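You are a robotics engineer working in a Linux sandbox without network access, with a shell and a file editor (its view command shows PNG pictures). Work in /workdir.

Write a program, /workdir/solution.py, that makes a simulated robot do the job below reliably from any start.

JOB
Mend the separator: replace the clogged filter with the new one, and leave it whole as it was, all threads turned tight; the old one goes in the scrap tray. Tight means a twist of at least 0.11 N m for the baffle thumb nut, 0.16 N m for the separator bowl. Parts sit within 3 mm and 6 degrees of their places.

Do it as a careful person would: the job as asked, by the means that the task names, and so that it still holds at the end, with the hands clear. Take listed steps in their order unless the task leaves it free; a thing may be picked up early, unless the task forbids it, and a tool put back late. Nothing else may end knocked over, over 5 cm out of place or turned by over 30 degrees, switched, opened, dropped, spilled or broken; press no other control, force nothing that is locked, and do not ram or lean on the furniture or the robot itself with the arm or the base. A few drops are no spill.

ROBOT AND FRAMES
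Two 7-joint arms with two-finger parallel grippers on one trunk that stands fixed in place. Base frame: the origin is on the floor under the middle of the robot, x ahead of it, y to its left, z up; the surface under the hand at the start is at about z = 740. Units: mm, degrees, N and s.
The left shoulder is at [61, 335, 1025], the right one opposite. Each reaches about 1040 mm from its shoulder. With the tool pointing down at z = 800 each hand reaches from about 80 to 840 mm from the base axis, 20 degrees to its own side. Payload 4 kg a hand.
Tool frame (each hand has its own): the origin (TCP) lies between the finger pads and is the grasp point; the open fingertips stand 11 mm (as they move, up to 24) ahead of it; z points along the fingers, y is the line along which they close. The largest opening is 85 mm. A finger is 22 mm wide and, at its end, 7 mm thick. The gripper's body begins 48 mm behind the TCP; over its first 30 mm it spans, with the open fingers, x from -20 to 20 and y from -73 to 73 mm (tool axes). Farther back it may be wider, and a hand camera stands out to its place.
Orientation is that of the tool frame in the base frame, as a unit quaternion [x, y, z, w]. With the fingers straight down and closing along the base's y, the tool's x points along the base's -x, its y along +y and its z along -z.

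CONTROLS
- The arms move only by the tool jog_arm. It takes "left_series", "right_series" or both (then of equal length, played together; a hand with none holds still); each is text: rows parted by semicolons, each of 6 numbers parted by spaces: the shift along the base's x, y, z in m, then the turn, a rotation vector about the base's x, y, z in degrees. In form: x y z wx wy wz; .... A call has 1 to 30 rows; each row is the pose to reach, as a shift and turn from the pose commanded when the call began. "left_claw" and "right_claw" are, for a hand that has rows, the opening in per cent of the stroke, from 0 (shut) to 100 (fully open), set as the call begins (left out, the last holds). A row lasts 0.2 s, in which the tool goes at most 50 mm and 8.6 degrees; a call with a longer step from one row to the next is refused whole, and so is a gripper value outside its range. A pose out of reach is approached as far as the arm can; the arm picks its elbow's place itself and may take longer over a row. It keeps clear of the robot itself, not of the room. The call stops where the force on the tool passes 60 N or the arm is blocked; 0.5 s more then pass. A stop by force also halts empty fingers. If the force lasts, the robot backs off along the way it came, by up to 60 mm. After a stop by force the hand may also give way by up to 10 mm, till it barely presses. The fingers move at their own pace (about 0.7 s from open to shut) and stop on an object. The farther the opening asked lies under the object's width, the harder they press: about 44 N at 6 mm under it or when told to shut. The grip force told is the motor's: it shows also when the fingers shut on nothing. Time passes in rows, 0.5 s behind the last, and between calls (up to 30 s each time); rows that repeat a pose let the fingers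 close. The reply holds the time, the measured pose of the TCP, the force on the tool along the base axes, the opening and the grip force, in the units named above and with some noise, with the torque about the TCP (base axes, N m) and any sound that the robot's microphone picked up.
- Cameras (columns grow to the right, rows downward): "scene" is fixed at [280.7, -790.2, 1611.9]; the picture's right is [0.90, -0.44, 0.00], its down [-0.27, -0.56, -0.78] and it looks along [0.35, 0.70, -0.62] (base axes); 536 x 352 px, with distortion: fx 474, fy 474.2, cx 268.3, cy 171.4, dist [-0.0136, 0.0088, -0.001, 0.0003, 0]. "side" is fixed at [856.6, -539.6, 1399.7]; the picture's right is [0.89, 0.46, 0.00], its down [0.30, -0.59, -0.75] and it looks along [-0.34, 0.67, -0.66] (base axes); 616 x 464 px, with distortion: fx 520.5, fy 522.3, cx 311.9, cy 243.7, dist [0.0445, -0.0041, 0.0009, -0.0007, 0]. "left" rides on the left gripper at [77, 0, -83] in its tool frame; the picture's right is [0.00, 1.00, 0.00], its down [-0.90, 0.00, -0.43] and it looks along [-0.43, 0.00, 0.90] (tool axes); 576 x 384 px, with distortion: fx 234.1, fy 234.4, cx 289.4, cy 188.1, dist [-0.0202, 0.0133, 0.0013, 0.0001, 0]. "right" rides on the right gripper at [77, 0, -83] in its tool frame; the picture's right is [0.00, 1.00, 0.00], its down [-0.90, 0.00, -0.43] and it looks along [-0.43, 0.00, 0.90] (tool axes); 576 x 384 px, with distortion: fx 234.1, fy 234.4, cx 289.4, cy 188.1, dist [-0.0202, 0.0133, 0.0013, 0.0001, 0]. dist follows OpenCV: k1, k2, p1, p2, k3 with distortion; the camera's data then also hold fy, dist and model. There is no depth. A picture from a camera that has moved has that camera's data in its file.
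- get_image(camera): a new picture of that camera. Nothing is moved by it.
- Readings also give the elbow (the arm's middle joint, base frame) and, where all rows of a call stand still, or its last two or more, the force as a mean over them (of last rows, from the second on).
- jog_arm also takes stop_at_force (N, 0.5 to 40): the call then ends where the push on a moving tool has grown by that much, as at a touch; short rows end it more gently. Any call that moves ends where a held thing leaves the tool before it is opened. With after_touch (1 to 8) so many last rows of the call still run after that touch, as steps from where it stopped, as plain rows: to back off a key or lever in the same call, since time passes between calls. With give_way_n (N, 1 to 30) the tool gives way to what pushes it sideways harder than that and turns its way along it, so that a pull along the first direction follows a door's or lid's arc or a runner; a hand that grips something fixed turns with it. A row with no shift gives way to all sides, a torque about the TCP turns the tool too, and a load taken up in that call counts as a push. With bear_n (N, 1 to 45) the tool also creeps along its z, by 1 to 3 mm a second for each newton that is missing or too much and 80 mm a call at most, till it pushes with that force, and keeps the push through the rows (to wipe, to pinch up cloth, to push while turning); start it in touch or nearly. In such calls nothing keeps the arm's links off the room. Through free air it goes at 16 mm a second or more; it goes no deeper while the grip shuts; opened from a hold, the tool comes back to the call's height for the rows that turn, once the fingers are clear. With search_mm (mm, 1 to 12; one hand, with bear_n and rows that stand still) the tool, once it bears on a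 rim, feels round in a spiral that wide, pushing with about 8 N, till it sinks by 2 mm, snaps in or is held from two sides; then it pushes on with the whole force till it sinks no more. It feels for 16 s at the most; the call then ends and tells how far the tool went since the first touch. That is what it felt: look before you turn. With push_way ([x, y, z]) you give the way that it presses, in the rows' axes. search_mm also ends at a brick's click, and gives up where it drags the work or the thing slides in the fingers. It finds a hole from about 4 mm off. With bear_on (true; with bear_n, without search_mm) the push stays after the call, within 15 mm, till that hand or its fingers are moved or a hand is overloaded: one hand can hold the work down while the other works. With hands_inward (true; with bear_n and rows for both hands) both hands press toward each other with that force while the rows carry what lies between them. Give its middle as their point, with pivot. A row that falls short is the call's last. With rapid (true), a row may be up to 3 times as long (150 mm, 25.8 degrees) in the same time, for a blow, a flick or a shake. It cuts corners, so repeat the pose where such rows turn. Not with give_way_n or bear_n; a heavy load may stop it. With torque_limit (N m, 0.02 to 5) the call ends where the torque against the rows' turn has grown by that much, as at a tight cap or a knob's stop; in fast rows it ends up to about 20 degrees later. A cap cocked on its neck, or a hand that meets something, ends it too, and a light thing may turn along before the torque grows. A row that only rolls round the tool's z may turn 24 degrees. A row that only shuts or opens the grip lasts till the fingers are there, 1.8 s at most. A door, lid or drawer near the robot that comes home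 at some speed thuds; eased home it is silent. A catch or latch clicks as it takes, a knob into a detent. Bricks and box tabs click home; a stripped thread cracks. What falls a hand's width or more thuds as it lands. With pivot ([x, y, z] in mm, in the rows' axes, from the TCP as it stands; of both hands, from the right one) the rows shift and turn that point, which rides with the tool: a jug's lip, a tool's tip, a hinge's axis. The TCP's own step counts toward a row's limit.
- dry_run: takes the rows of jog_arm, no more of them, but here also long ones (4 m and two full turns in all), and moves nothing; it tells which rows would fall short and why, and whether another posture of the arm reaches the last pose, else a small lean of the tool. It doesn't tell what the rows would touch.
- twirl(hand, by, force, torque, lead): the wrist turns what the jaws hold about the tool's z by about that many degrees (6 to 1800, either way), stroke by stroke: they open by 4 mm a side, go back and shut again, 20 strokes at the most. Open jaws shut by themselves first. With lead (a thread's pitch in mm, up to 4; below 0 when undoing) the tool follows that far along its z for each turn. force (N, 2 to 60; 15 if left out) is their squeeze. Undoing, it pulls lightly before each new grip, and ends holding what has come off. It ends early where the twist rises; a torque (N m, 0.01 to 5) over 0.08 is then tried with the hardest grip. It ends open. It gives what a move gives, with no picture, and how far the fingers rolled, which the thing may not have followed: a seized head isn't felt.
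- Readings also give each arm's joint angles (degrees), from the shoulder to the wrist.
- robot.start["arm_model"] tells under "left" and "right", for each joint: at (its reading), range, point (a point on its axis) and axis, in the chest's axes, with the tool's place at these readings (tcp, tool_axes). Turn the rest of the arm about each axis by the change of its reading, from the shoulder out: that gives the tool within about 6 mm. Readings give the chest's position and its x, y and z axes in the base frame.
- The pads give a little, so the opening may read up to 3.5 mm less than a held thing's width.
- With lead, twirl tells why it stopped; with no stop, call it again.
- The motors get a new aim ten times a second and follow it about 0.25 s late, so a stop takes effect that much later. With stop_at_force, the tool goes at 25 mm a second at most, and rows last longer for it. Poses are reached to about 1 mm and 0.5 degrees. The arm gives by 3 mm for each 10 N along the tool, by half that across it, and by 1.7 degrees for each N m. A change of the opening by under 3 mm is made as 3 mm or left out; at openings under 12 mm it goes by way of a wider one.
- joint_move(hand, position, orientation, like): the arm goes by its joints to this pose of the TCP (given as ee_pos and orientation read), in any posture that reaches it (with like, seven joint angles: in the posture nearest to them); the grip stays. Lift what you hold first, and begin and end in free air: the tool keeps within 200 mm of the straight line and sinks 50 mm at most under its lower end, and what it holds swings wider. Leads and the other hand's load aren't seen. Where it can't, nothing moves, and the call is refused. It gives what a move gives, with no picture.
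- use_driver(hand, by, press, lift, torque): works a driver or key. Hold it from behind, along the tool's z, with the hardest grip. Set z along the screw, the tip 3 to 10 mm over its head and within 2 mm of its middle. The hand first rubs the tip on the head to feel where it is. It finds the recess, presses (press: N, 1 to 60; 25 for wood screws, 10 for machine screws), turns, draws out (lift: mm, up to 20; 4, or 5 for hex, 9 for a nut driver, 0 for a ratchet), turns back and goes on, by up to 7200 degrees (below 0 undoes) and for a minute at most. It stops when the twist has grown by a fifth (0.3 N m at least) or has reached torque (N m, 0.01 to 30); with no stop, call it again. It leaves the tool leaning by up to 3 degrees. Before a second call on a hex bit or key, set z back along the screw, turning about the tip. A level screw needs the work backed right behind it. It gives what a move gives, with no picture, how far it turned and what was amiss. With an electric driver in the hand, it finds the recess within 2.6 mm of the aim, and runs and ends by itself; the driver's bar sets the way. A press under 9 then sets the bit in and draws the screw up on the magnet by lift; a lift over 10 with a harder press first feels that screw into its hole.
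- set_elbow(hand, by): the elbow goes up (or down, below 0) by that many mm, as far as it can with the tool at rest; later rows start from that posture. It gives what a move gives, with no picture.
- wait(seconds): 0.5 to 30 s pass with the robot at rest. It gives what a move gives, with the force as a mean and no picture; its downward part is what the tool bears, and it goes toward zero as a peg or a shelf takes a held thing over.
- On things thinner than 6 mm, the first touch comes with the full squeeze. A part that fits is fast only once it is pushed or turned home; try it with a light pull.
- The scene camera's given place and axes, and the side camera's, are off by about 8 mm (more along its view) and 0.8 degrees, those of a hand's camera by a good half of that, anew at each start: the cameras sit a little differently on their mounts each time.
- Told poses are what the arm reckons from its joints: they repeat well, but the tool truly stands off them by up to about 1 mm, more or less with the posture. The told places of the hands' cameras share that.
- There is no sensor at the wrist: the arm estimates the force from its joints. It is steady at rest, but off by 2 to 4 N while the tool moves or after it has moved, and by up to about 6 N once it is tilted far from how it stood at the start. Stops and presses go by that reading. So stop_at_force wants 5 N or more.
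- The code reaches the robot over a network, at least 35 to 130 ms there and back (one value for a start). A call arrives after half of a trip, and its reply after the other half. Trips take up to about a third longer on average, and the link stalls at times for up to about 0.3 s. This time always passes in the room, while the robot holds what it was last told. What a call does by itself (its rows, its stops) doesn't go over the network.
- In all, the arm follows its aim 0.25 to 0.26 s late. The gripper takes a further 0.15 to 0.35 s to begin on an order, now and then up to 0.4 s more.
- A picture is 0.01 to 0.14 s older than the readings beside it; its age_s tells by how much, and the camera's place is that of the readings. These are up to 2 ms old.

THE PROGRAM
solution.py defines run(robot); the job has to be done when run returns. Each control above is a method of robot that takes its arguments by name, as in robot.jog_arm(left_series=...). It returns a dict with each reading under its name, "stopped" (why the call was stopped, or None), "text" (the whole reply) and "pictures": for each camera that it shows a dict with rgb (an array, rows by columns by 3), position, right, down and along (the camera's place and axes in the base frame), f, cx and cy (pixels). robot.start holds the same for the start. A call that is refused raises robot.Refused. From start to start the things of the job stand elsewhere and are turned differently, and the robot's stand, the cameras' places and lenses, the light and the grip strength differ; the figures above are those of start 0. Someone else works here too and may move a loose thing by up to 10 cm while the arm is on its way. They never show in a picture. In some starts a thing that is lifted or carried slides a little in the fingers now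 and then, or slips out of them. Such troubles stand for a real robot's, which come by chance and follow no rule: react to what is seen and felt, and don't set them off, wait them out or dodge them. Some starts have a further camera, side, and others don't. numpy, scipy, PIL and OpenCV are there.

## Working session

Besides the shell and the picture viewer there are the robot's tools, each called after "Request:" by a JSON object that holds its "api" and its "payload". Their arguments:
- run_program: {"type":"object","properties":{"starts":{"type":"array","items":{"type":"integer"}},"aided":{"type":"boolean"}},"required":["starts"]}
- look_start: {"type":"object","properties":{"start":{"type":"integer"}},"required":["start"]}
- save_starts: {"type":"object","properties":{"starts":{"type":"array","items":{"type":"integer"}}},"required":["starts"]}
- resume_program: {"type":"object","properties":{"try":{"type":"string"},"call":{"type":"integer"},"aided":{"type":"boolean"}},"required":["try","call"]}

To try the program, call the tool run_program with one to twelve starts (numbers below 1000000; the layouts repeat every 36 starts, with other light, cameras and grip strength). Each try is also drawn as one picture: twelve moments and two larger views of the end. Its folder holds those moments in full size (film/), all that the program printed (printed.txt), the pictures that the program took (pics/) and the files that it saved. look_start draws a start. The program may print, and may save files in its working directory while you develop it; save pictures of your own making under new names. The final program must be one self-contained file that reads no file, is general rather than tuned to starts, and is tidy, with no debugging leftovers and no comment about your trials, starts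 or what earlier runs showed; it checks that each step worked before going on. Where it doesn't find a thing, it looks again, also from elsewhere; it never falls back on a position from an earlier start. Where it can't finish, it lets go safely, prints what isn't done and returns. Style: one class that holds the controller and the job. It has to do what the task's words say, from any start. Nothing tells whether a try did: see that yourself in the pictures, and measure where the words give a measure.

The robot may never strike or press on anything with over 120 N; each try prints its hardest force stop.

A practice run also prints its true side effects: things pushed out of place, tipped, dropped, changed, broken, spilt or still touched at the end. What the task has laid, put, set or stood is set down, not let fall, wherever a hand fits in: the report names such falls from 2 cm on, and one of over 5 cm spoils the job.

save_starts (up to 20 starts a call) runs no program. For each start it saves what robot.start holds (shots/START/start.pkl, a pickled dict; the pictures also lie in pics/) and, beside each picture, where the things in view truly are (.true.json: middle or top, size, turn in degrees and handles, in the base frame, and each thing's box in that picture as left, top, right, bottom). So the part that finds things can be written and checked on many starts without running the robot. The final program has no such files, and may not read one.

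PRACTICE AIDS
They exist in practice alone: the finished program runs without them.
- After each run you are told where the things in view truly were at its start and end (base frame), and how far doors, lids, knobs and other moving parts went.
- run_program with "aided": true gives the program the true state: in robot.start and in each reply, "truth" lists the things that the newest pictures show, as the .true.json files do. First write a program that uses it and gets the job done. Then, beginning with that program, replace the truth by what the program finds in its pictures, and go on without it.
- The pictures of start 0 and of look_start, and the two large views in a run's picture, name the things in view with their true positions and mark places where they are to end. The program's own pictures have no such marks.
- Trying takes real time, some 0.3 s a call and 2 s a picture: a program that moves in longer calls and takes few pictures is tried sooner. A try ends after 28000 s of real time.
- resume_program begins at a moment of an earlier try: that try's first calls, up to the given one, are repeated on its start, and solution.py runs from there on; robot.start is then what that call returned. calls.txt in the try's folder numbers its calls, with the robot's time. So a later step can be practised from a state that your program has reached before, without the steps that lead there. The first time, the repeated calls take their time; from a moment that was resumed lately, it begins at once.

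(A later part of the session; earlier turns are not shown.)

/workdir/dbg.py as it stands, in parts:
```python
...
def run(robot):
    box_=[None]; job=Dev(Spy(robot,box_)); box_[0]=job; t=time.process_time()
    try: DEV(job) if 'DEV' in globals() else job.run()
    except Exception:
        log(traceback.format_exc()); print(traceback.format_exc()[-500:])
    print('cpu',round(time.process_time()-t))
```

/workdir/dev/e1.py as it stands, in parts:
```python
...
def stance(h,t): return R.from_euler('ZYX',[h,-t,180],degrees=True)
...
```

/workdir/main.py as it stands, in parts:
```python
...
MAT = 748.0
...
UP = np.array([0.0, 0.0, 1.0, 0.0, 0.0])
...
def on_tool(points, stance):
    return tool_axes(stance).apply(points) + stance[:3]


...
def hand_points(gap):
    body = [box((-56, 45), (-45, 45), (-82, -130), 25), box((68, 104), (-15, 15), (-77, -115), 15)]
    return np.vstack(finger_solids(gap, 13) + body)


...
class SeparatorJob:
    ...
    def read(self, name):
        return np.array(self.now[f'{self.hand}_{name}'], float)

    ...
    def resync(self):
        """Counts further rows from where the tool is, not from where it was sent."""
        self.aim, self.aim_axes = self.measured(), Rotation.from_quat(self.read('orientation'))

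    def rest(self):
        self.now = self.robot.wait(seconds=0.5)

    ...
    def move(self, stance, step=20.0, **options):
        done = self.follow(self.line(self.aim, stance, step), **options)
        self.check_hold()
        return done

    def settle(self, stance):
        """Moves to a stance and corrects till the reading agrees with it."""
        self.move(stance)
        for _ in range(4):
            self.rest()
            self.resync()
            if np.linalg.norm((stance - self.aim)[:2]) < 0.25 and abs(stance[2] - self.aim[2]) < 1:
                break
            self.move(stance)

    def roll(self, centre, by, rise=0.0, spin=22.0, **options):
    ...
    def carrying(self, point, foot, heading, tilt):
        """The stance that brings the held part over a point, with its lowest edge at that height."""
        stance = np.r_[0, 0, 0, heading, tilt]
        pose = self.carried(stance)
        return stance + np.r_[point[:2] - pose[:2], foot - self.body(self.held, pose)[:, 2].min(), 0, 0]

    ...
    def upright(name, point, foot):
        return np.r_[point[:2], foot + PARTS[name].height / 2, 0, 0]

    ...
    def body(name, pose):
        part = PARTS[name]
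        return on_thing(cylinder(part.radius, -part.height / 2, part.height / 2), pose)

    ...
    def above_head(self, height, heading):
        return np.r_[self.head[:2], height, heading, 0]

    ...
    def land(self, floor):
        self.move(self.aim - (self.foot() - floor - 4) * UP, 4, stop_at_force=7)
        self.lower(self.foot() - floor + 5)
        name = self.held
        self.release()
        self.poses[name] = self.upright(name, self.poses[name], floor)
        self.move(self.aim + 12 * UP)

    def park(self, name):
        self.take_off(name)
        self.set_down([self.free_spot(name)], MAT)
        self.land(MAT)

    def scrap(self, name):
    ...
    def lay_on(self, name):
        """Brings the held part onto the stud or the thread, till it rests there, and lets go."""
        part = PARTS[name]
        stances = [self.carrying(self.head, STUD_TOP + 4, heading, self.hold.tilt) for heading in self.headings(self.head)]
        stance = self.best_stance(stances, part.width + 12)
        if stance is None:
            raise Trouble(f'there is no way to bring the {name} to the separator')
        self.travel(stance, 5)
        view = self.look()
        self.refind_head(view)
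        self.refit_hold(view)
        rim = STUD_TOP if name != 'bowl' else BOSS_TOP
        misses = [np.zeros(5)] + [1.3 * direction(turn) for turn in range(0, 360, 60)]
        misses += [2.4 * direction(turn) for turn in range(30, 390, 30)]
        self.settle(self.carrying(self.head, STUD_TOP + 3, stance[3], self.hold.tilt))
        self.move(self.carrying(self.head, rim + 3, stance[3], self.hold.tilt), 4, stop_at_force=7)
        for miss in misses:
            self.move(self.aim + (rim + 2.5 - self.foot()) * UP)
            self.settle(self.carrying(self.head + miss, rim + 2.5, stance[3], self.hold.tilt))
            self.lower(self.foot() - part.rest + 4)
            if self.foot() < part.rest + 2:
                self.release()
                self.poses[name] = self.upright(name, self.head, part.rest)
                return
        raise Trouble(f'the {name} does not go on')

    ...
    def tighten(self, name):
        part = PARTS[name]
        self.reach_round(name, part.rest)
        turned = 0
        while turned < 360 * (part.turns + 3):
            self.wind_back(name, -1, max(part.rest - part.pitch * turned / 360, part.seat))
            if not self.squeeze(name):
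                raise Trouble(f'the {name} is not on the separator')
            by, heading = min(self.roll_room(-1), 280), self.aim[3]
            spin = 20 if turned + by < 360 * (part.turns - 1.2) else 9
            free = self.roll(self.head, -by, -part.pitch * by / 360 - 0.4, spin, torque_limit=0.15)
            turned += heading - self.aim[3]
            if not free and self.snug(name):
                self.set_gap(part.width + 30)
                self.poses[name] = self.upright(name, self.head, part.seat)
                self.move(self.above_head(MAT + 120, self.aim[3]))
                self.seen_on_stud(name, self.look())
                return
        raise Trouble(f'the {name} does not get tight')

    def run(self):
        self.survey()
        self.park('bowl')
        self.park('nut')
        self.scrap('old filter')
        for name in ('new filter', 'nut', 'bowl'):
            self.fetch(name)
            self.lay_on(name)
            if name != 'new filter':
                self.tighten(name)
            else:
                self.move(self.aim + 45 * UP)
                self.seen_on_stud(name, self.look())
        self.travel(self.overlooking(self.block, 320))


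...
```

```bash
cd /workdir; cut -c1-260 runs/015_start0/log.txt
```

```text
> survey [] call 0
      #1 joint_move[] t=8.7 p=[339.5, 285.3, 1119.9] F=[-0.5, -0.3, -0.6] Tz=0.0 gap=85.1/0.0 j=[-2, -4, -10, 97, 0, 87, -8]  
      #2 joint_move[] t=18.0 p=[423.5, -179.9, 1079.5] F=[-1.1, 0.1, -0.6] Tz=0.0 gap=85.1/0.0 j=[12, 12, -13, 87, 3, 81, -25]  
      #3 jog_arm[7] t=20.0 p=[566.7, -67.6, 964.4] F=[-1.9, 0.1, 0.0] Tz=-0.14 gap=85.1/0.0 j=[27, 29, -9, 88, 21, 49, -46] {} 
      #4 wait[] t=21.1 p=[566.7, -67.7, 964.5] F=[-1.9, 0.3, -0.5] Tz=-0.13 gap=85.1/0.0 j=[27, 29, -9, 88, 21, 49, -47]  
   LOOK 5 [566.7  -67.7  964.5   -0.48  20.04] [('bowl', [665.0, -50.0, 820.0], 0), ('nut', [665.0, -50.0, 826.0], 0), ('old filter', [665.0, -50.0, 807.0], 0), ('new filter', [693.0, -164.0, 761.0], 0)]
< calibrate [] 0.9226804123711341 (array([ 0.02,  0.05,  4.  ,  0.69, -0.07, -0.01]), array([662.64, -47.64, 764.  ,  -0.41,   0.  ]), array([662.66, -47.64, 784.  ,  -0.41,   0.  ]))
      #6 jog_arm[5] t=23.1 p=[613.1, 23.3, 894.0] F=[-3.8, -0.6, 0.7] Tz=0.01 gap=85.1/0.0 j=[25, 52, -19, 55, 17, 70, -16] {} 
      #7 wait[] t=24.2 p=[613.0, 22.6, 893.3] F=[-3.0, 0.0, 0.4] Tz=-0.06 gap=85.1/0.0 j=[25, 52, -19, 55, 17, 70, -16]  
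   LOOK 8 [613.    22.6  893.3   25.32   5.06] [('bowl', [665.0, -50.0, 820.0], 0), ('nut', [665.0, -50.0, 826.0], 0), ('old filter', [665.0, -50.0, 807.0], 0), ('new filter', [693.0, -164.0, 761.0], 0)]
      #9 jog_arm[4] t=26.4 p=[612.9, -116.9, 893.1] F=[-0.9, 1.5, 0.2] Tz=0.05 gap=85.1/0.0 j=[10, 44, -20, 73, 15, 61, -6] {} 
      #10 wait[] t=27.5 p=[612.9, -117.0, 893.1] F=[-1.0, 1.4, 0.2] Tz=0.05 gap=85.1/0.0 j=[10, 44, -20, 73, 15, 61, -6]  
   LOOK 11 [ 612.9  -117.    893.1    25.32    5.06] [('bowl', [665.0, -50.0, 820.0], 0), ('nut', [665.0, -50.0, 826.0], 0), ('old filter', [665.0, -50.0, 807.0], 0), ('new filter', [693.0, -164.0, 761.0], 0)]
< calibrate [] 0.8733431516936672 (array([ 2.18, -2.57,  2.62,  0.62,  0.04, -0.3 ]), array([665.07, -49.92, 764.  ,   0.01,   0.  ]), array([664.65, -49.66, 784.  ,   0.01,   0.  ]))
      #12 jog_arm[20] t=33.2 p=[664.3, -50.0, 874.3] F=[0.5, 0.9, -1.1] Tz=-0.04 gap=85.1/0.0 j=[12, 64, -44, 42, 39, 84, 120] {} 
      #13 jog_arm[2] t=34.1 p=[664.4, -50.4, 838.5] F=[-0.6, 0.8, 1.3] Tz=0.03 gap=85.1/0.0 j=[12, 66, -44, 45, 40, 80, 119] {} 
      #14 wait[] t=35.2 p=[664.1, -50.0, 838.7] F=[-1.0, 0.7, 0.0] Tz=-0.02 gap=85.1/0.1 j=[12, 66, -44, 45, 40, 80, 119]  
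   LOOK 15 [664.1  -50.   838.7  160.19  -0.13] [('bowl', [665.0, -50.0, 820.0], 0), ('nut', [665.0, -50.0, 826.0], 0), ('old filter', [665.0, -50.0, 807.0], 0), ('new filter', [693.0, -164.0, 761.0], 0)]
      #16 jog_arm[6] t=37.3 p=[664.7, -49.2, 838.3] F=[-1.1, -0.4, -1.0] Tz=0.05 gap=85.1/0.1 j=[32, 61, 22, 46, -20, 76, 54] {} 
      #17 wait[] t=38.4 p=[664.7, -50.2, 838.1] F=[-1.0, 0.2, -0.8] Tz=-0.01 gap=85.1/0.0 j=[32, 61, 22, 46, -20, 76, 54]  
   LOOK 18 [664.7  -50.2  838.1   69.96   0.1 ] [('bowl', [665.0, -50.0, 820.0], 0), ('nut', [665.0, -50.0, 826.0], 0), ('old filter', [665.0, -50.0, 807.0], 0), ('new filter', [693.0, -164.0, 761.0], 0)]
      #19 jog_arm[6] t=40.8 p=[664.7, -49.8, 838.2] F=[-0.8, 2.1, -0.2] Tz=-0.04 gap=85.1/0.1 j=[40, 65, 49, 48, -44, 81, -26] {} 
      #20 wait[] t=41.9 p=[664.6, -49.8, 838.1] F=[-1.0, 2.0, -0.4] Tz=-0.03 gap=85.1/0.1 j=[40, 65, 49, 48, -44, 81, -25]  
   LOOK 21 [664.6  -49.8  838.1  -19.58  -0.19] [('bowl', [665.0, -50.0, 820.0], 0), ('nut', [665.0, -50.0, 826.0], 0), ('old filter', [665.0, -50.0, 807.0], 0), ('new filter', [693.0, -164.0, 761.0], 0)]
      #22 jog_arm[6] t=44.3 p=[663.9, -49.5, 838.1] F=[-0.5, 0.2, 1.4] Tz=-0.05 gap=85.1/0.2 j=[44, 68, 62, 48, -55, 85, -112] {} 
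      #23 wait[] t=45.4 p=[664.0, -49.6, 838.2] F=[-0.6, 0.2, 1.6] Tz=-0.06 gap=85.1/0.1 j=[44, 68, 62, 48, -55, 85, -112]  
   LOOK 24 [ 664.    -49.6   838.2  -109.63    0.01] [('bowl', [665.0, -50.0, 820.0], 0), ('nut', [665.0, -50.0, 826.0], 0), ('old filter', [665.0, -50.0, 807.0], 0), ('new filter', [693.0, -164.0, 761.0], 0)]
< calibrate [] 0.8430804863925883 (array([ 2.04, -3.58,  2.38,  0.46, -0.19, -0.4 ]), array([665.02, -48.57, 764.  ,   0.  ,   0.  ]), array([664.98, -48.66, 784.  ,   0.  ,   0.  ]))
< note_loose_things [] ['new filter'] ({'bowl': array([664.98, -48.66, 819.25,   0.  ,   0.  ]), 'nut': array([664.98, -48.66, 826.  ,   0.  ,   0.  ]), 'old filter': array([664.98, -48.66, 807.  ,   0.  ,   0.  ]), 'new filter': array([ 692.95, -162.17,  761.
< note_loose_things [] ['new filter'] ({'bowl': array([664.98, -48.66, 819.25,   0.  ,   0.  ]), 'nut': array([664.98, -48.66, 826.  ,   0.  ,   0.  ]), 'old filter': array([664.98, -48.66, 807.  ,   0.  ,   0.  ]), 'new filter': array([ 692.95, -162.46,  761.
< note_loose_things [] ['new filter'] ({'bowl': array([664.98, -48.66, 819.25,   0.  ,   0.  ]), 'nut': array([664.98, -48.66, 826.  ,   0.  ,   0.  ]), 'old filter': array([664.98, -48.66, 807.  ,   0.  ,   0.  ]), 'new filter': array([ 692.97, -162.62,  761.
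< survey [] None 
> park ['bowl'] call 24
> take_off ['bowl'] call 24
      #25 jog_arm[1] t=47.6 p=[663.9, -49.6, 838.2] F=[-0.7, 0.3, 1.5] Tz=-0.04 gap=52.4/0.0 j=[44, 68, 62, 48, -55, 85, -112] {'right_claw': 61.1764705882353} 
      #26 jog_arm[1] t=48.4 p=[664.7, -48.9, 838.1] F=[-1.0, 0.2, 1.3] Tz=0.0 gap=52.4/0.1 j=[44, 68, 62, 48, -55, 86, -112] {} 
      #27 wait[] t=49.5 p=[664.7, -48.8, 838.2] F=[-0.8, 0.1, 1.3] Tz=-0.01 gap=52.4/0.0 j=[44, 68, 62, 48, -55, 86, -112]  
      #28 jog_arm[1] t=50.2 p=[664.8, -48.8, 838.1] F=[-1.4, 0.6, 1.2] Tz=-0.01 gap=52.4/0.1 j=[43, 68, 62, 47, -56, 86, -112] {} 
      #29 wait[] t=51.3 p=[664.7, -48.8, 838.2] F=[-1.6, 0.5, 1.1] Tz=-0.01 gap=52.4/0.0 j=[43, 68, 62, 47, -56, 86, -112]  
      #30 jog_arm[1] t=52.1 p=[666.1, -48.6, 838.2] F=[-1.8, 0.6, 0.5] Tz=-0.04 gap=52.4/0.1 j=[43, 68, 62, 47, -56, 86, -112] {} 
      #31 wait[] t=53.2 p=[666.0, -48.4, 838.4] F=[-1.5, 0.5, 0.6] Tz=-0.03 gap=52.4/0.0 j=[43, 68, 62, 47, -56, 86, -112]  
      #32 jog_arm[1] t=54.0 p=[664.6, -48.7, 837.3] F=[-1.3, 1.1, 0.4] Tz=-0.04 gap=52.4/0.0 j=[43, 68, 62, 47, -56, 86, -112] {} 
      #33 wait[] t=55.0 p=[664.8, -48.9, 837.3] F=[-1.4, 1.2, 0.3] Tz=-0.05 gap=52.4/0.0 j=[43, 68, 62, 47, -56, 86, -112]  
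      #34 jog_arm[1] t=55.8 p=[664.6, -48.9, 838.6] F=[-0.3, 1.1, -0.7] Tz=-0.02 gap=52.4/0.0 j=[44, 68, 62, 48, -55, 86, -112] {} 
      #35 jog_arm[4] t=57.2 p=[664.9, -48.4, 819.4] F=[-0.8, 0.7, 1.4] Tz=0.01 gap=52.4/0.0 j=[44, 69, 61, 49, -56, 84, -111] {'stop_at_force': 10} 
      #36 jog_arm[1] t=58.0 p=[665.1, -48.4, 819.9] F=[-0.9, 0.5, 1.3] Tz=0.01 gap=52.4/0.1 j=[44, 69, 62, 49, -56, 84, -111] {} 
      #37 wait[] t=59.1 p=[665.1, -48.4, 819.8] F=[-0.9, 0.4, 1.4] Tz=0.01 gap=52.4/0.1 j=[44, 69, 62, 49, -56, 84, -111]  
      #38 jog_arm[1] t=59.9 p=[664.8, -49.3, 819.7] F=[-0.7, 0.4, 0.9] Tz=-0.06 gap=52.4/0.0 j=[43, 69, 61, 49, -56, 84, -112] {} 
      #39 wait[] t=60.9 p=[664.7, -49.3, 819.6] F=[-0.6, 0.5, 1.0] Tz=-0.06 gap=52.4/0.2 j=[43, 69, 61, 49, -56, 84, -112]  
      #40 jog_arm[1] t=61.7 p=[665.0, -48.4, 819.5] F=[-0.7, -0.1, 0.9] Tz=-0.01 gap=52.4/0.2 j=[43, 70, 61, 48, -56, 84, -112] {} 
      #41 wait[] t=62.8 p=[665.0, -48.3, 819.6] F=[-0.8, -0.2, 0.9] Tz=0.0 gap=52.4/0.2 j=[43, 70, 61, 48, -56, 84, -112]  
      #42 jog_arm[1] t=63.6 p=[665.0, -48.3, 819.7] F=[-0.6, -0.5, 0.8] Tz=-0.02 gap=52.4/0.1 j=[43, 70, 61, 48, -56, 84, -111] {} 
      #43 wait[] t=64.7 p=[665.0, -48.3, 819.7] F=[-0.7, -0.5, 0.8] Tz=-0.02 gap=52.4/0.1 j=[43, 69, 61, 48, -56, 84, -111]  
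      #44 jog_arm[1] t=65.5 p=[664.3, -48.8, 819.3] F=[0.0, -0.2, 0.9] Tz=-0.08 gap=52.4/0.0 j=[44, 69, 61, 49, -56, 84, -112] {} 
      #45 jog_arm[1] t=66.8 p=[664.5, -49.1, 819.5] F=[0.0, 0.0, 1.0] Tz=-0.12 gap=49.2/0.0 j=[44, 69, 61, 49, -56, 84, -112] {'right_claw': 58.8235294117647} 
      #46 jog_arm[2] t=67.7 p=[664.5, -48.9, 819.5] F=[-0.1, 0.4, 0.6] Tz=-0.06 gap=49.2/0.0 j=[44, 69, 62, 49, -56, 84, -116] {} 
      #47 jog_arm[1] t=69.1 p=[665.1, -49.0, 820.5] F=[0.2, 1.6, 2.1] Tz=-0.02 gap=39.6/36.8 j=[44, 70, 62, 49, -56, 84, -117] {'right_claw': 35.294117647058826} 
      #48 jog_arm[15] t=74.2 p=[665.2, -49.6, 822.1] F=[1.1, -1.7, 2.3] Tz=-0.12 gap=39.6/36.5 j=[11, 68, -48, 46, 45, 79, 122] {} 
      #49 jog_arm[1] t=75.4 p=[664.5, -49.4, 820.2] F=[-0.3, 1.0, 0.8] Tz=0.02 gap=50.8/0.1 j=[11, 68, -48, 46, 44, 79, 122] {'right_claw': 58.8235294117647} 
      #50 jog_arm[14] t=80.6 p=[665.0, -48.7, 820.7] F=[0.2, 1.0, 0.2] Tz=-0.05 gap=50.4/0.0 j=[42, 68, 55, 48, -50, 82, -119] {} 
      #51 jog_arm[1] t=81.8 p=[665.2, -48.7, 821.4] F=[0.7, 0.9, 2.9] Tz=-0.05 gap=39.6/39.6 j=[42, 68, 55, 48, -49, 82, -119] {'right_claw': 35.294117647058826} 
      #52 jog_arm[15] t=86.9 p=[665.8, -49.8, 823.0] F=[1.1, -0.6, 1.2] Tz=-0.1 gap=39.6/39.2 j=[10, 70, -54, 45, 51, 82, 120] {} 
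      #53 jog_arm[1] t=88.1 p=[664.6, -49.4, 822.0] F=[-0.4, 0.6, -0.1] Tz=-0.03 gap=50.8/0.0 j=[10, 70, -54, 46, 51, 82, 120] {'right_claw': 58.8235294117647} 
      #54 jog_arm[14] t=93.2 p=[665.1, -48.6, 822.3] F=[0.3, 1.0, -0.5] Tz=-0.07 gap=50.8/0.0 j=[42, 68, 56, 49, -50, 82, -119] {} 
      #55 jog_arm[1] t=94.6 p=[665.3, -49.0, 822.7] F=[0.8, 0.7, 1.6] Tz=0.02 gap=38.4/35.4 j=[42, 68, 55, 48, -50, 82, -119] {'right_claw': 35.294117647058826} 
      #56 jog_arm[15] t=99.9 p=[665.7, -49.8, 824.3] F=[2.1, 0.0, 3.1] Tz=-0.13 gap=38.4/35.6 j=[10, 69, -52, 45, 49, 81, 121] {} 
      #57 jog_arm[1] t=101.0 p=[664.8, -48.9, 822.7] F=[0.0, 0.7, 1.5] Tz=-0.01 gap=49.7/0.1 j=[10, 69, -52, 45, 49, 81, 121] {'right_claw': 58.8235294117647} 
      #58 jog_arm[14] t=106.2 p=[665.3, -49.1, 823.7] F=[-0.3, 0.2, -0.8] Tz=-0.06 gap=49.7/0.0 j=[41, 66, 50, 48, -46, 80, -120] {} 
      #59 jog_arm[1] t=107.4 p=[665.3, -49.2, 824.1] F=[0.0, 0.4, 0.4] Tz=-0.03 gap=39.6/38.7 j=[41, 66, 50, 48, -45, 80, -120] {'right_claw': 35.294117647058826} 
      #60 jog_arm[15] t=112.7 p=[665.4, -49.3, 825.1] F=[-1.5, -0.8, 2.3] Tz=-0.03 gap=39.6/38.7 j=[11, 68, -47, 45, 43, 80, 122] {} 
      #61 jog_arm[1] t=113.8 p=[664.1, -48.8, 823.8] F=[-2.7, 0.8, -0.3] Tz=-0.03 gap=50.4/0.0 j=[11, 68, -47, 46, 43, 79, 122] {'right_claw': 58.8235294117647} 
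      #62 jog_arm[14] t=119.1 p=[664.9, -48.2, 823.6] F=[-0.6, 1.1, 0.6] Tz=0.03 gap=50.4/0.1 j=[43, 69, 60, 48, -54, 84, -117] {} 
      #63 jog_arm[1] t=120.8 p=[664.7, -48.9, 825.0] F=[0.7, 0.9, 2.5] Tz=0.03 gap=40.0/35.2 j=[43, 68, 60, 48, -54, 84, -117] {'right_claw': 35.294117647058826} 
      #64 jog_arm[15] t=126.0 p=[665.2, -49.3, 825.1] F=[-1.4, 0.0, -0.4] Tz=0.02 gap=40.0/35.9 j=[10, 69, -50, 45, 46, 80, 122] {} 
      #65 jog_arm[1] t=127.2 p=[665.1, -49.3, 824.9] F=[-2.0, 0.2, -0.6] Tz=0.02 gap=49.7/0.0 j=[10, 69, -50, 45, 46, 80, 121] {'right_claw': 58.8235294117647} 
      #66 jog_arm[14] t=132.4 p=[665.0, -48.6, 824.2] F=[1.2, 1.0, 0.6] Tz=0.03 gap=49.7/0.2 j=[40, 65, 46, 48, -42, 79, -122] {} 
      #67 jog_arm[1] t=133.6 p=[665.1, -48.6, 824.7] F=[1.0, 0.9, 2.0] Tz=0.0 gap=38.9/36.0 j=[40, 65, 46, 48, -41, 79, -122] {'right_claw': 35.294117647058826} 
      #68 jog_arm[5] t=135.2 p=[664.9, -48.6, 824.8] F=[-1.5, 0.4, 1.5] Tz=0.03 gap=38.9/36.0 j=[26, 61, 2, 47, -2, 72, -75] {} 
< take ['bowl'] None (array([-0.  , -0.  ,  0.75]), np.float64(0.2))
      #69 jog_arm[3] t=136.4 p=[665.0, -48.8, 833.1] F=[-1.0, 0.8, -2.0] Tz=-0.07 gap=38.9/35.6 j=[26, 60, 2, 47, -2, 73, -75] {} 
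      #70 wait[] t=137.5 p=[664.9, -48.9, 832.7] F=[-1.2, 0.7, -1.9] Tz=-0.07 gap=38.9/35.1 j=[26, 60, 2, 47, -2, 73, -75]  
   LOOK 71 [664.9  -48.9  832.7  -50.67   0.26] [('bowl', [665.0, -49.0, 832.0], 0), ('nut', [665.0, -49.0, 826.0], 0), ('old filter', [665.0, -49.0, 807.0], 0), ('new filter', [693.0, -164.0, 761.0], 0)]
< head_rise [10] 2.0 
      #72 jog_arm[5] t=139.2 p=[664.8, -48.9, 875.1] F=[-1.6, 1.6, -1.0] Tz=0.03 gap=38.9/35.0 j=[26, 58, 2, 43, -2, 79, -75] {} 
< take_off ['bowl'] None 
< free_spot ['bowl'] [ 595.03 -169.82  764.     90.      0.  ] 
> set_down [748.0] call 72
      #73 wait[] t=140.3 p=[664.9, -48.9, 874.7] F=[-1.4, 1.7, -1.4] Tz=0.08 gap=38.9/36.2 j=[26, 58, 2, 43, -2, 79, -75]  
   LOOK 74 [664.9  -48.9  874.7  -50.67   0.26] [('bowl', [665.0, -49.0, 874.0], 0), ('nut', [665.0, -49.0, 826.0], 0), ('old filter', [665.0, -49.0, 807.0], 0), ('new filter', [693.0, -164.0, 761.0], 0)]
< refit_hold [] None ('bowl', array([ 1.16, -0.  , -0.55]), np.float64(1.4), array([665.64, -49.8 , 875.26, -50.67,   1.15]))
      #75 jog_arm[1] t=141.3 p=[664.5, -49.0, 877.2] F=[-1.4, 1.3, -2.0] Tz=-0.07 gap=38.9/35.6 j=[26, 58, 2, 43, -2, 79, -75] {} 
      #76 jog_arm[12] t=144.3 p=[594.3, -170.6, 800.9] F=[-0.7, 2.3, -1.7] Tz=0.03 gap=38.9/35.0 j=[9, 48, -13, 83, 12, 49, -11] {} 
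< set_down [748.0] [ 593.92 -170.12  782.67   15.      1.4 ] 
> land [748.0] call 76
      #77 jog_arm[4] t=145.7 p=[594.0, -170.6, 786.4] F=[-1.3, 0.4, -0.6] Tz=0.05 gap=38.9/35.2 j=[9, 49, -12, 83, 13, 47, -11] {'stop_at_force': 7} 
      #78 jog_arm[6] t=147.3 p=[594.1, -170.4, 784.7] F=[-1.2, 0.7, 0.5] Tz=0.02 gap=38.9/35.1 j=[9, 49, -12, 83, 13, 47, -11] {'stop_at_force': 6} ["stopped in row 5 (right hand): the force on the tool changed by as much as was asked; the commanded pose now l
< lower [np.float64(8.64241501296226)] True 749.9424150129623
      #79 jog_arm[1] t=148.5 p=[594.1, -170.4, 784.7] F=[-0.9, 0.8, 0.4] Tz=0.02 gap=51.5/0.0 j=[9, 49, -12, 83, 13, 47, -11] {'right_claw': 61.1764705882353} 
      #80 jog_arm[1] t=149.3 p=[593.6, -171.3, 796.7] F=[-0.1, -0.6, -0.8] Tz=-0.07 gap=51.5/0.0 j=[9, 48, -13, 83, 12, 49, -11] {} 
< land [748.0] None 
< park ['bowl'] None 
> park ['nut'] call 80
> take_off ['nut'] call 80
      #81 jog_arm[1] t=150.5 p=[593.6, -171.0, 796.4] F=[-0.5, 0.1, -0.8] Tz=-0.02 gap=38.9/3.4 j=[10, 48, -13, 83, 13, 49, -11] {'right_claw': 44.705882352941174} 
      #82 jog_arm[2] t=151.4 p=[593.4, -170.5, 846.4] F=[-1.2, 0.5, -0.5] Tz=-0.04 gap=38.9/2.5 j=[9, 44, -13, 80, 12, 55, -10] {} 
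      #83 jog_arm[9] t=153.8 p=[665.9, -53.1, 859.6] F=[-1.4, -6.7, 0.6] Tz=0.06 gap=38.4/3.3 j=[21, 60, -12, 44, 11, 77, -14] {} 
      #84 jog_arm[1] t=154.6 p=[665.9, -53.2, 859.5] F=[-1.4, -6.7, 0.2] Tz=0.07 gap=38.4/3.3 j=[21, 60, -12, 44, 11, 77, -14] {} 
      #85 wait[] t=155.7 p=[665.8, -53.2, 859.4] F=[-1.5, -6.7, 0.2] Tz=0.07 gap=38.4/3.6 j=[21, 60, -12, 44, 11, 77, -14]  
      #86 jog_arm[1] t=156.6 p=[665.8, -52.3, 860.1] F=[-1.6, -11.1, 0.4] Tz=0.07 gap=38.9/5.1 j=[21, 60, -11, 43, 10, 78, -15] {} 
      #87 wait[] t=157.7 p=[666.0, -51.9, 860.2] F=[-1.2, -10.8, 0.7] Tz=0.03 gap=39.1/5.4 j=[21, 60, -11, 42, 10, 78, -14]  
      #88 jog_arm[1] t=158.6 p=[665.1, -48.3, 859.7] F=[-1.9, -9.8, 2.0] Tz=0.04 gap=38.9/3.8 j=[21, 60, -12, 44, 10, 76, -15] {} 
      #89 wait[] t=159.6 p=[665.0, -48.2, 859.6] F=[-1.6, -9.4, 1.7] Tz=0.04 gap=38.9/3.9 j=[21, 60, -12, 44, 10, 76, -15]  
      #90 jog_arm[1] t=160.4 p=[664.7, -48.0, 860.1] F=[-1.5, -8.3, 0.1] Tz=0.08 gap=38.9/3.3 j=[21, 60, -12, 44, 10, 78, -14] {} 
      #91 wait[] t=161.5 p=[664.6, -47.9, 860.1] F=[-1.6, -8.2, 0.3] Tz=0.05 gap=38.9/3.5 j=[21, 60, -12, 43, 10, 78, -14]  
      #92 jog_arm[1] t=162.3 p=[664.8, -47.9, 860.1] F=[-1.7, -7.9, -0.1] Tz=0.05 gap=38.9/4.5 j=[21, 60, -12, 43, 10, 78, -14] {} 
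      #93 jog_arm[3] t=163.6 p=[664.8, -48.4, 856.2] F=[-2.0, -1.1, 1.6] Tz=0.05 gap=38.9/3.1 j=[21, 60, -12, 45, 10, 76, -15] {'stop_at_force': 10} ["stopped in row 3 (right hand): the force on the tool changed by as much as was asked; the commanded pose now 
Traceback (most recent call last):
  File "solution.py", line 1036, in run
    try: DEV(job) if 'DEV' in globals() else job.run()
                                             ~~~~~~~^^
  File "solution.py", line 969, in run
    self.park('nut')
    ~~~~~~~~~^^^^^^^
  File "solution.py", line 1021, in g
    r=f(self,*a,**k)
  File "solution.py", line 883, in park
    self.take_off(name)
    ~~~~~~~~~~~~~^^^^^^
  File "solution.py", line 1021, in g
    r=f(self,*a,**k)
  File "solution.py", line 831, in take_off
    self.reach_round(name, foot)
    ~~~~~~~~~~~~~~~~^^^^^^^^^^^^
  File "solution.py", line 803, in reach_round
    raise Trouble(f'the fingers did not get round the {name}')
<run_path>.Trouble: the fingers did not get round the nut
```

View /workdir/runs/015_start0/film.png

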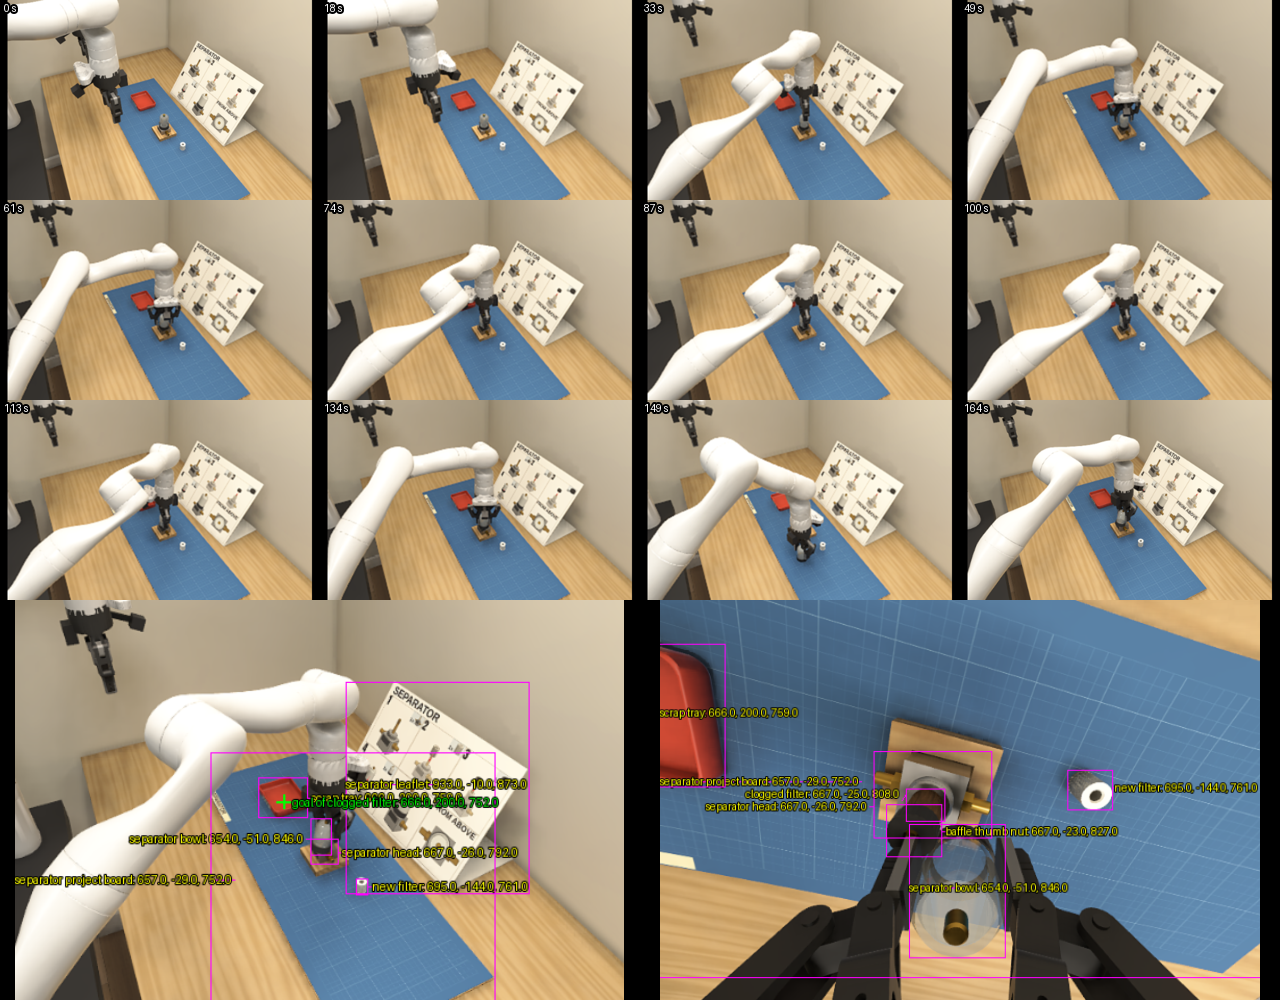

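```bash
cd /workdir; python3 - <<'E'
s=open('main.py').read()
s=s.replace('''    def settle(self, stance):
        """Moves to a stance and corrects till the reading agrees with it."""
        self.move(stance)
        for _ in range(4):
            self.rest()
            self.resync()
            if np.linalg.norm((stance - self.aim)[:2]) < 0.25 and abs(stance[2] - self.aim[2]) < 1:
                break
            self.move(stance)
''','''    def settle(self, stance, within=0.7):
        """Moves to a stance and corrects till the reading agrees with it."""
        for _ in range(5):
            if np.abs(stance - self.aim).max() > 0.01:
                self.move(stance)
            self.rest()
            self.resync()
            if np.linalg.norm((stance - self.aim)[:2]) < within and abs(stance[2] - self.aim[2]) < 1:
                break
''')
s=s.replace('''        self.poses[name] = self.upright(name, self.poses[name], floor)
        self.move(self.aim + 12 * UP)
''','''        self.poses[name] = self.upright(name, self.poses[name], floor)
        self.withdraw(name)

    def withdraw(self, name):
        """Rises till the open fingers are above a part."""
        lowest = on_tool(hand_points(0), self.aim)[:, 2].min()
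        self.move(self.aim + max(self.body(name, self.poses[name])[:, 2].max() + 4 - lowest, 1) * UP)
''')
s=s.replace("self.settle(self.carrying(self.head + miss, rim + 2.5, stance[3], self.hold.tilt))","self.settle(self.carrying(self.head + miss, rim + 2.5, stance[3], self.hold.tilt), 0.35)")
s=s.replace("self.move(self.aim + 45 * UP)\n","self.withdraw(name)\n")
s=s.replace("self.move(self.above_head(MAT + 120, self.aim[3]))\n","self.withdraw(name)\n")
open('main.py','w').write(s)
E
sed -i 's/print(traceback.format_exc()\[-500:\])/print(traceback.format_exc()[-120:])/' dbg.py
cat main.py dbg.py > solution.py
```

```text
(no output)
```

Request:
{"api": "run_program", "payload": {"starts": [0,1,3], "aided": true}}

```text
start 0: the program ran to its end; ended at 269 s after 116 calls; force stops 0; side effects: trap nut is still touched; picture: runs/016_start0/film.png
truly, at the start (base frame, mm): new filter middle [693.0, -164.0, 761.0], turned 58.0 degrees; baffle thumb nut middle [665.0, -50.0, 826.0], turned -90.0 degrees; separator bowl middle [665.0, -50.0, 820.0], turned -90.0 degrees; clogged filter middle [665.0, -50.0, 807.0], turned -90.0 degrees; trap scrap top [665.0, 180.0, 752.0], turned -90.0 degrees; scrap tray middle [665.0, 180.0, 759.0], turned -90.0 degrees; separator head middle [665.0, -50.0, 790.0], turned -90.0 degrees; separator project board middle [655.0, -50.0, 752.0], turned -90.0 degrees
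truly, at the end (base frame, mm): new filter middle [693.0, -164.0, 761.0], turned 58.0 degrees; baffle thumb nut middle [666.0, -49.0, 844.0], turned -20.0 degrees; separator bowl middle [594.0, -170.0, 783.0], turned -2.0 degrees; clogged filter middle [665.0, -49.0, 807.0], turned -90.0 degrees; trap scrap top [665.0, 180.0, 752.0], turned -90.0 degrees; separator head middle [665.0, -49.0, 790.0], turned -90.0 degrees; separator project board middle [655.0, -50.0, 752.0], turned -90.0 degrees; scrap tray middle [665.0, 180.0, 759.0], turned -90.0 degrees; separator leaflet middle [933.0, -10.0, 873.0], turned -86.0 degrees
wn
    raise Trouble(f'there is no way to set the {name} down')
<run_path>.Trouble: there is no way to set the nut down

cpu 3

start 1: the program ran to its end; ended at 434 s after 264 calls; force stops 0; side effects: trap nut on the floor; picture: runs/016_start1/film.png
truly, at the start (base frame, mm): new filter middle [645.0, -240.0, 761.0], turned -147.0 degrees; baffle thumb nut middle [665.0, -150.0, 826.0], turned -90.0 degrees; separator bowl middle [665.0, -150.0, 820.0], turned -90.0 degrees; clogged filter middle [665.0, -150.0, 807.0], turned -90.0 degrees; trap scrap top [665.0, 80.0, 752.0], turned -90.0 degrees; scrap tray middle [665.0, 80.0, 759.0], turned -90.0 degrees; separator head middle [665.0, -150.0, 790.0], turned -90.0 degrees; separator project board middle [655.0, -150.0, 752.0], turned -90.0 degrees
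truly, at the end (base frame, mm): new filter middle [665.0, -151.0, 807.0], turned -161.0 degrees; baffle thumb nut middle [92.0, -256.0, 13.0], turned -44.0 degrees; separator bowl middle [566.0, -52.0, 783.0], turned -5.0 degrees; clogged filter middle [664.0, 76.0, 765.0], turned -105.0 degrees; trap scrap top [666.0, 81.0, 752.0], turned -90.0 degrees; separator head middle [665.0, -150.0, 790.0], turned -90.0 degrees; separator project board middle [655.0, -150.0, 752.0], turned -90.0 degrees; scrap tray middle [666.0, 81.0, 759.0], turned -90.0 degrees; separator leaflet middle [948.0, -168.0, 873.0], turned -90.0 degrees
in tighten
    raise Trouble(f'the {name} is not on the separator')
<run_path>.Trouble: the nut is not on the separator

cpu 5

start 3: the program ran to its end; ended at 273 s after 118 calls; force stops 0; side effects: trap nut is still touched; picture: runs/016_start3/film.png
truly, at the start (base frame, mm): new filter middle [748.0, -313.0, 761.0], turned 71.0 degrees; baffle thumb nut middle [715.0, -150.0, 826.0], turned -90.0 degrees; separator bowl middle [715.0, -150.0, 820.0], turned -90.0 degrees; clogged filter middle [715.0, -150.0, 807.0], turned -90.0 degrees; trap scrap top [715.0, 80.0, 752.0], turned -90.0 degrees; scrap tray middle [715.0, 80.0, 759.0], turned -90.0 degrees
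truly, at the end (base frame, mm): new filter middle [748.0, -313.0, 761.0], turned 71.0 degrees; baffle thumb nut middle [714.0, -150.0, 844.0], turned -100.0 degrees; separator bowl middle [644.0, -272.0, 783.0], turned -7.0 degrees; clogged filter middle [715.0, -150.0, 807.0], turned -88.0 degrees; trap scrap top [715.0, 80.0, 752.0], turned -90.0 degrees; separator head middle [715.0, -150.0, 790.0], turned -90.0 degrees; separator project board middle [705.0, -150.0, 752.0], turned -90.0 degrees; scrap tray middle [715.0, 80.0, 759.0], turned -90.0 degrees; separator leaflet middle [982.0, -136.0, 873.0], turned -90.0 degrees
wn
    raise Trouble(f'there is no way to set the {name} down')
<run_path>.Trouble: there is no way to set the nut down

cpu 3
```

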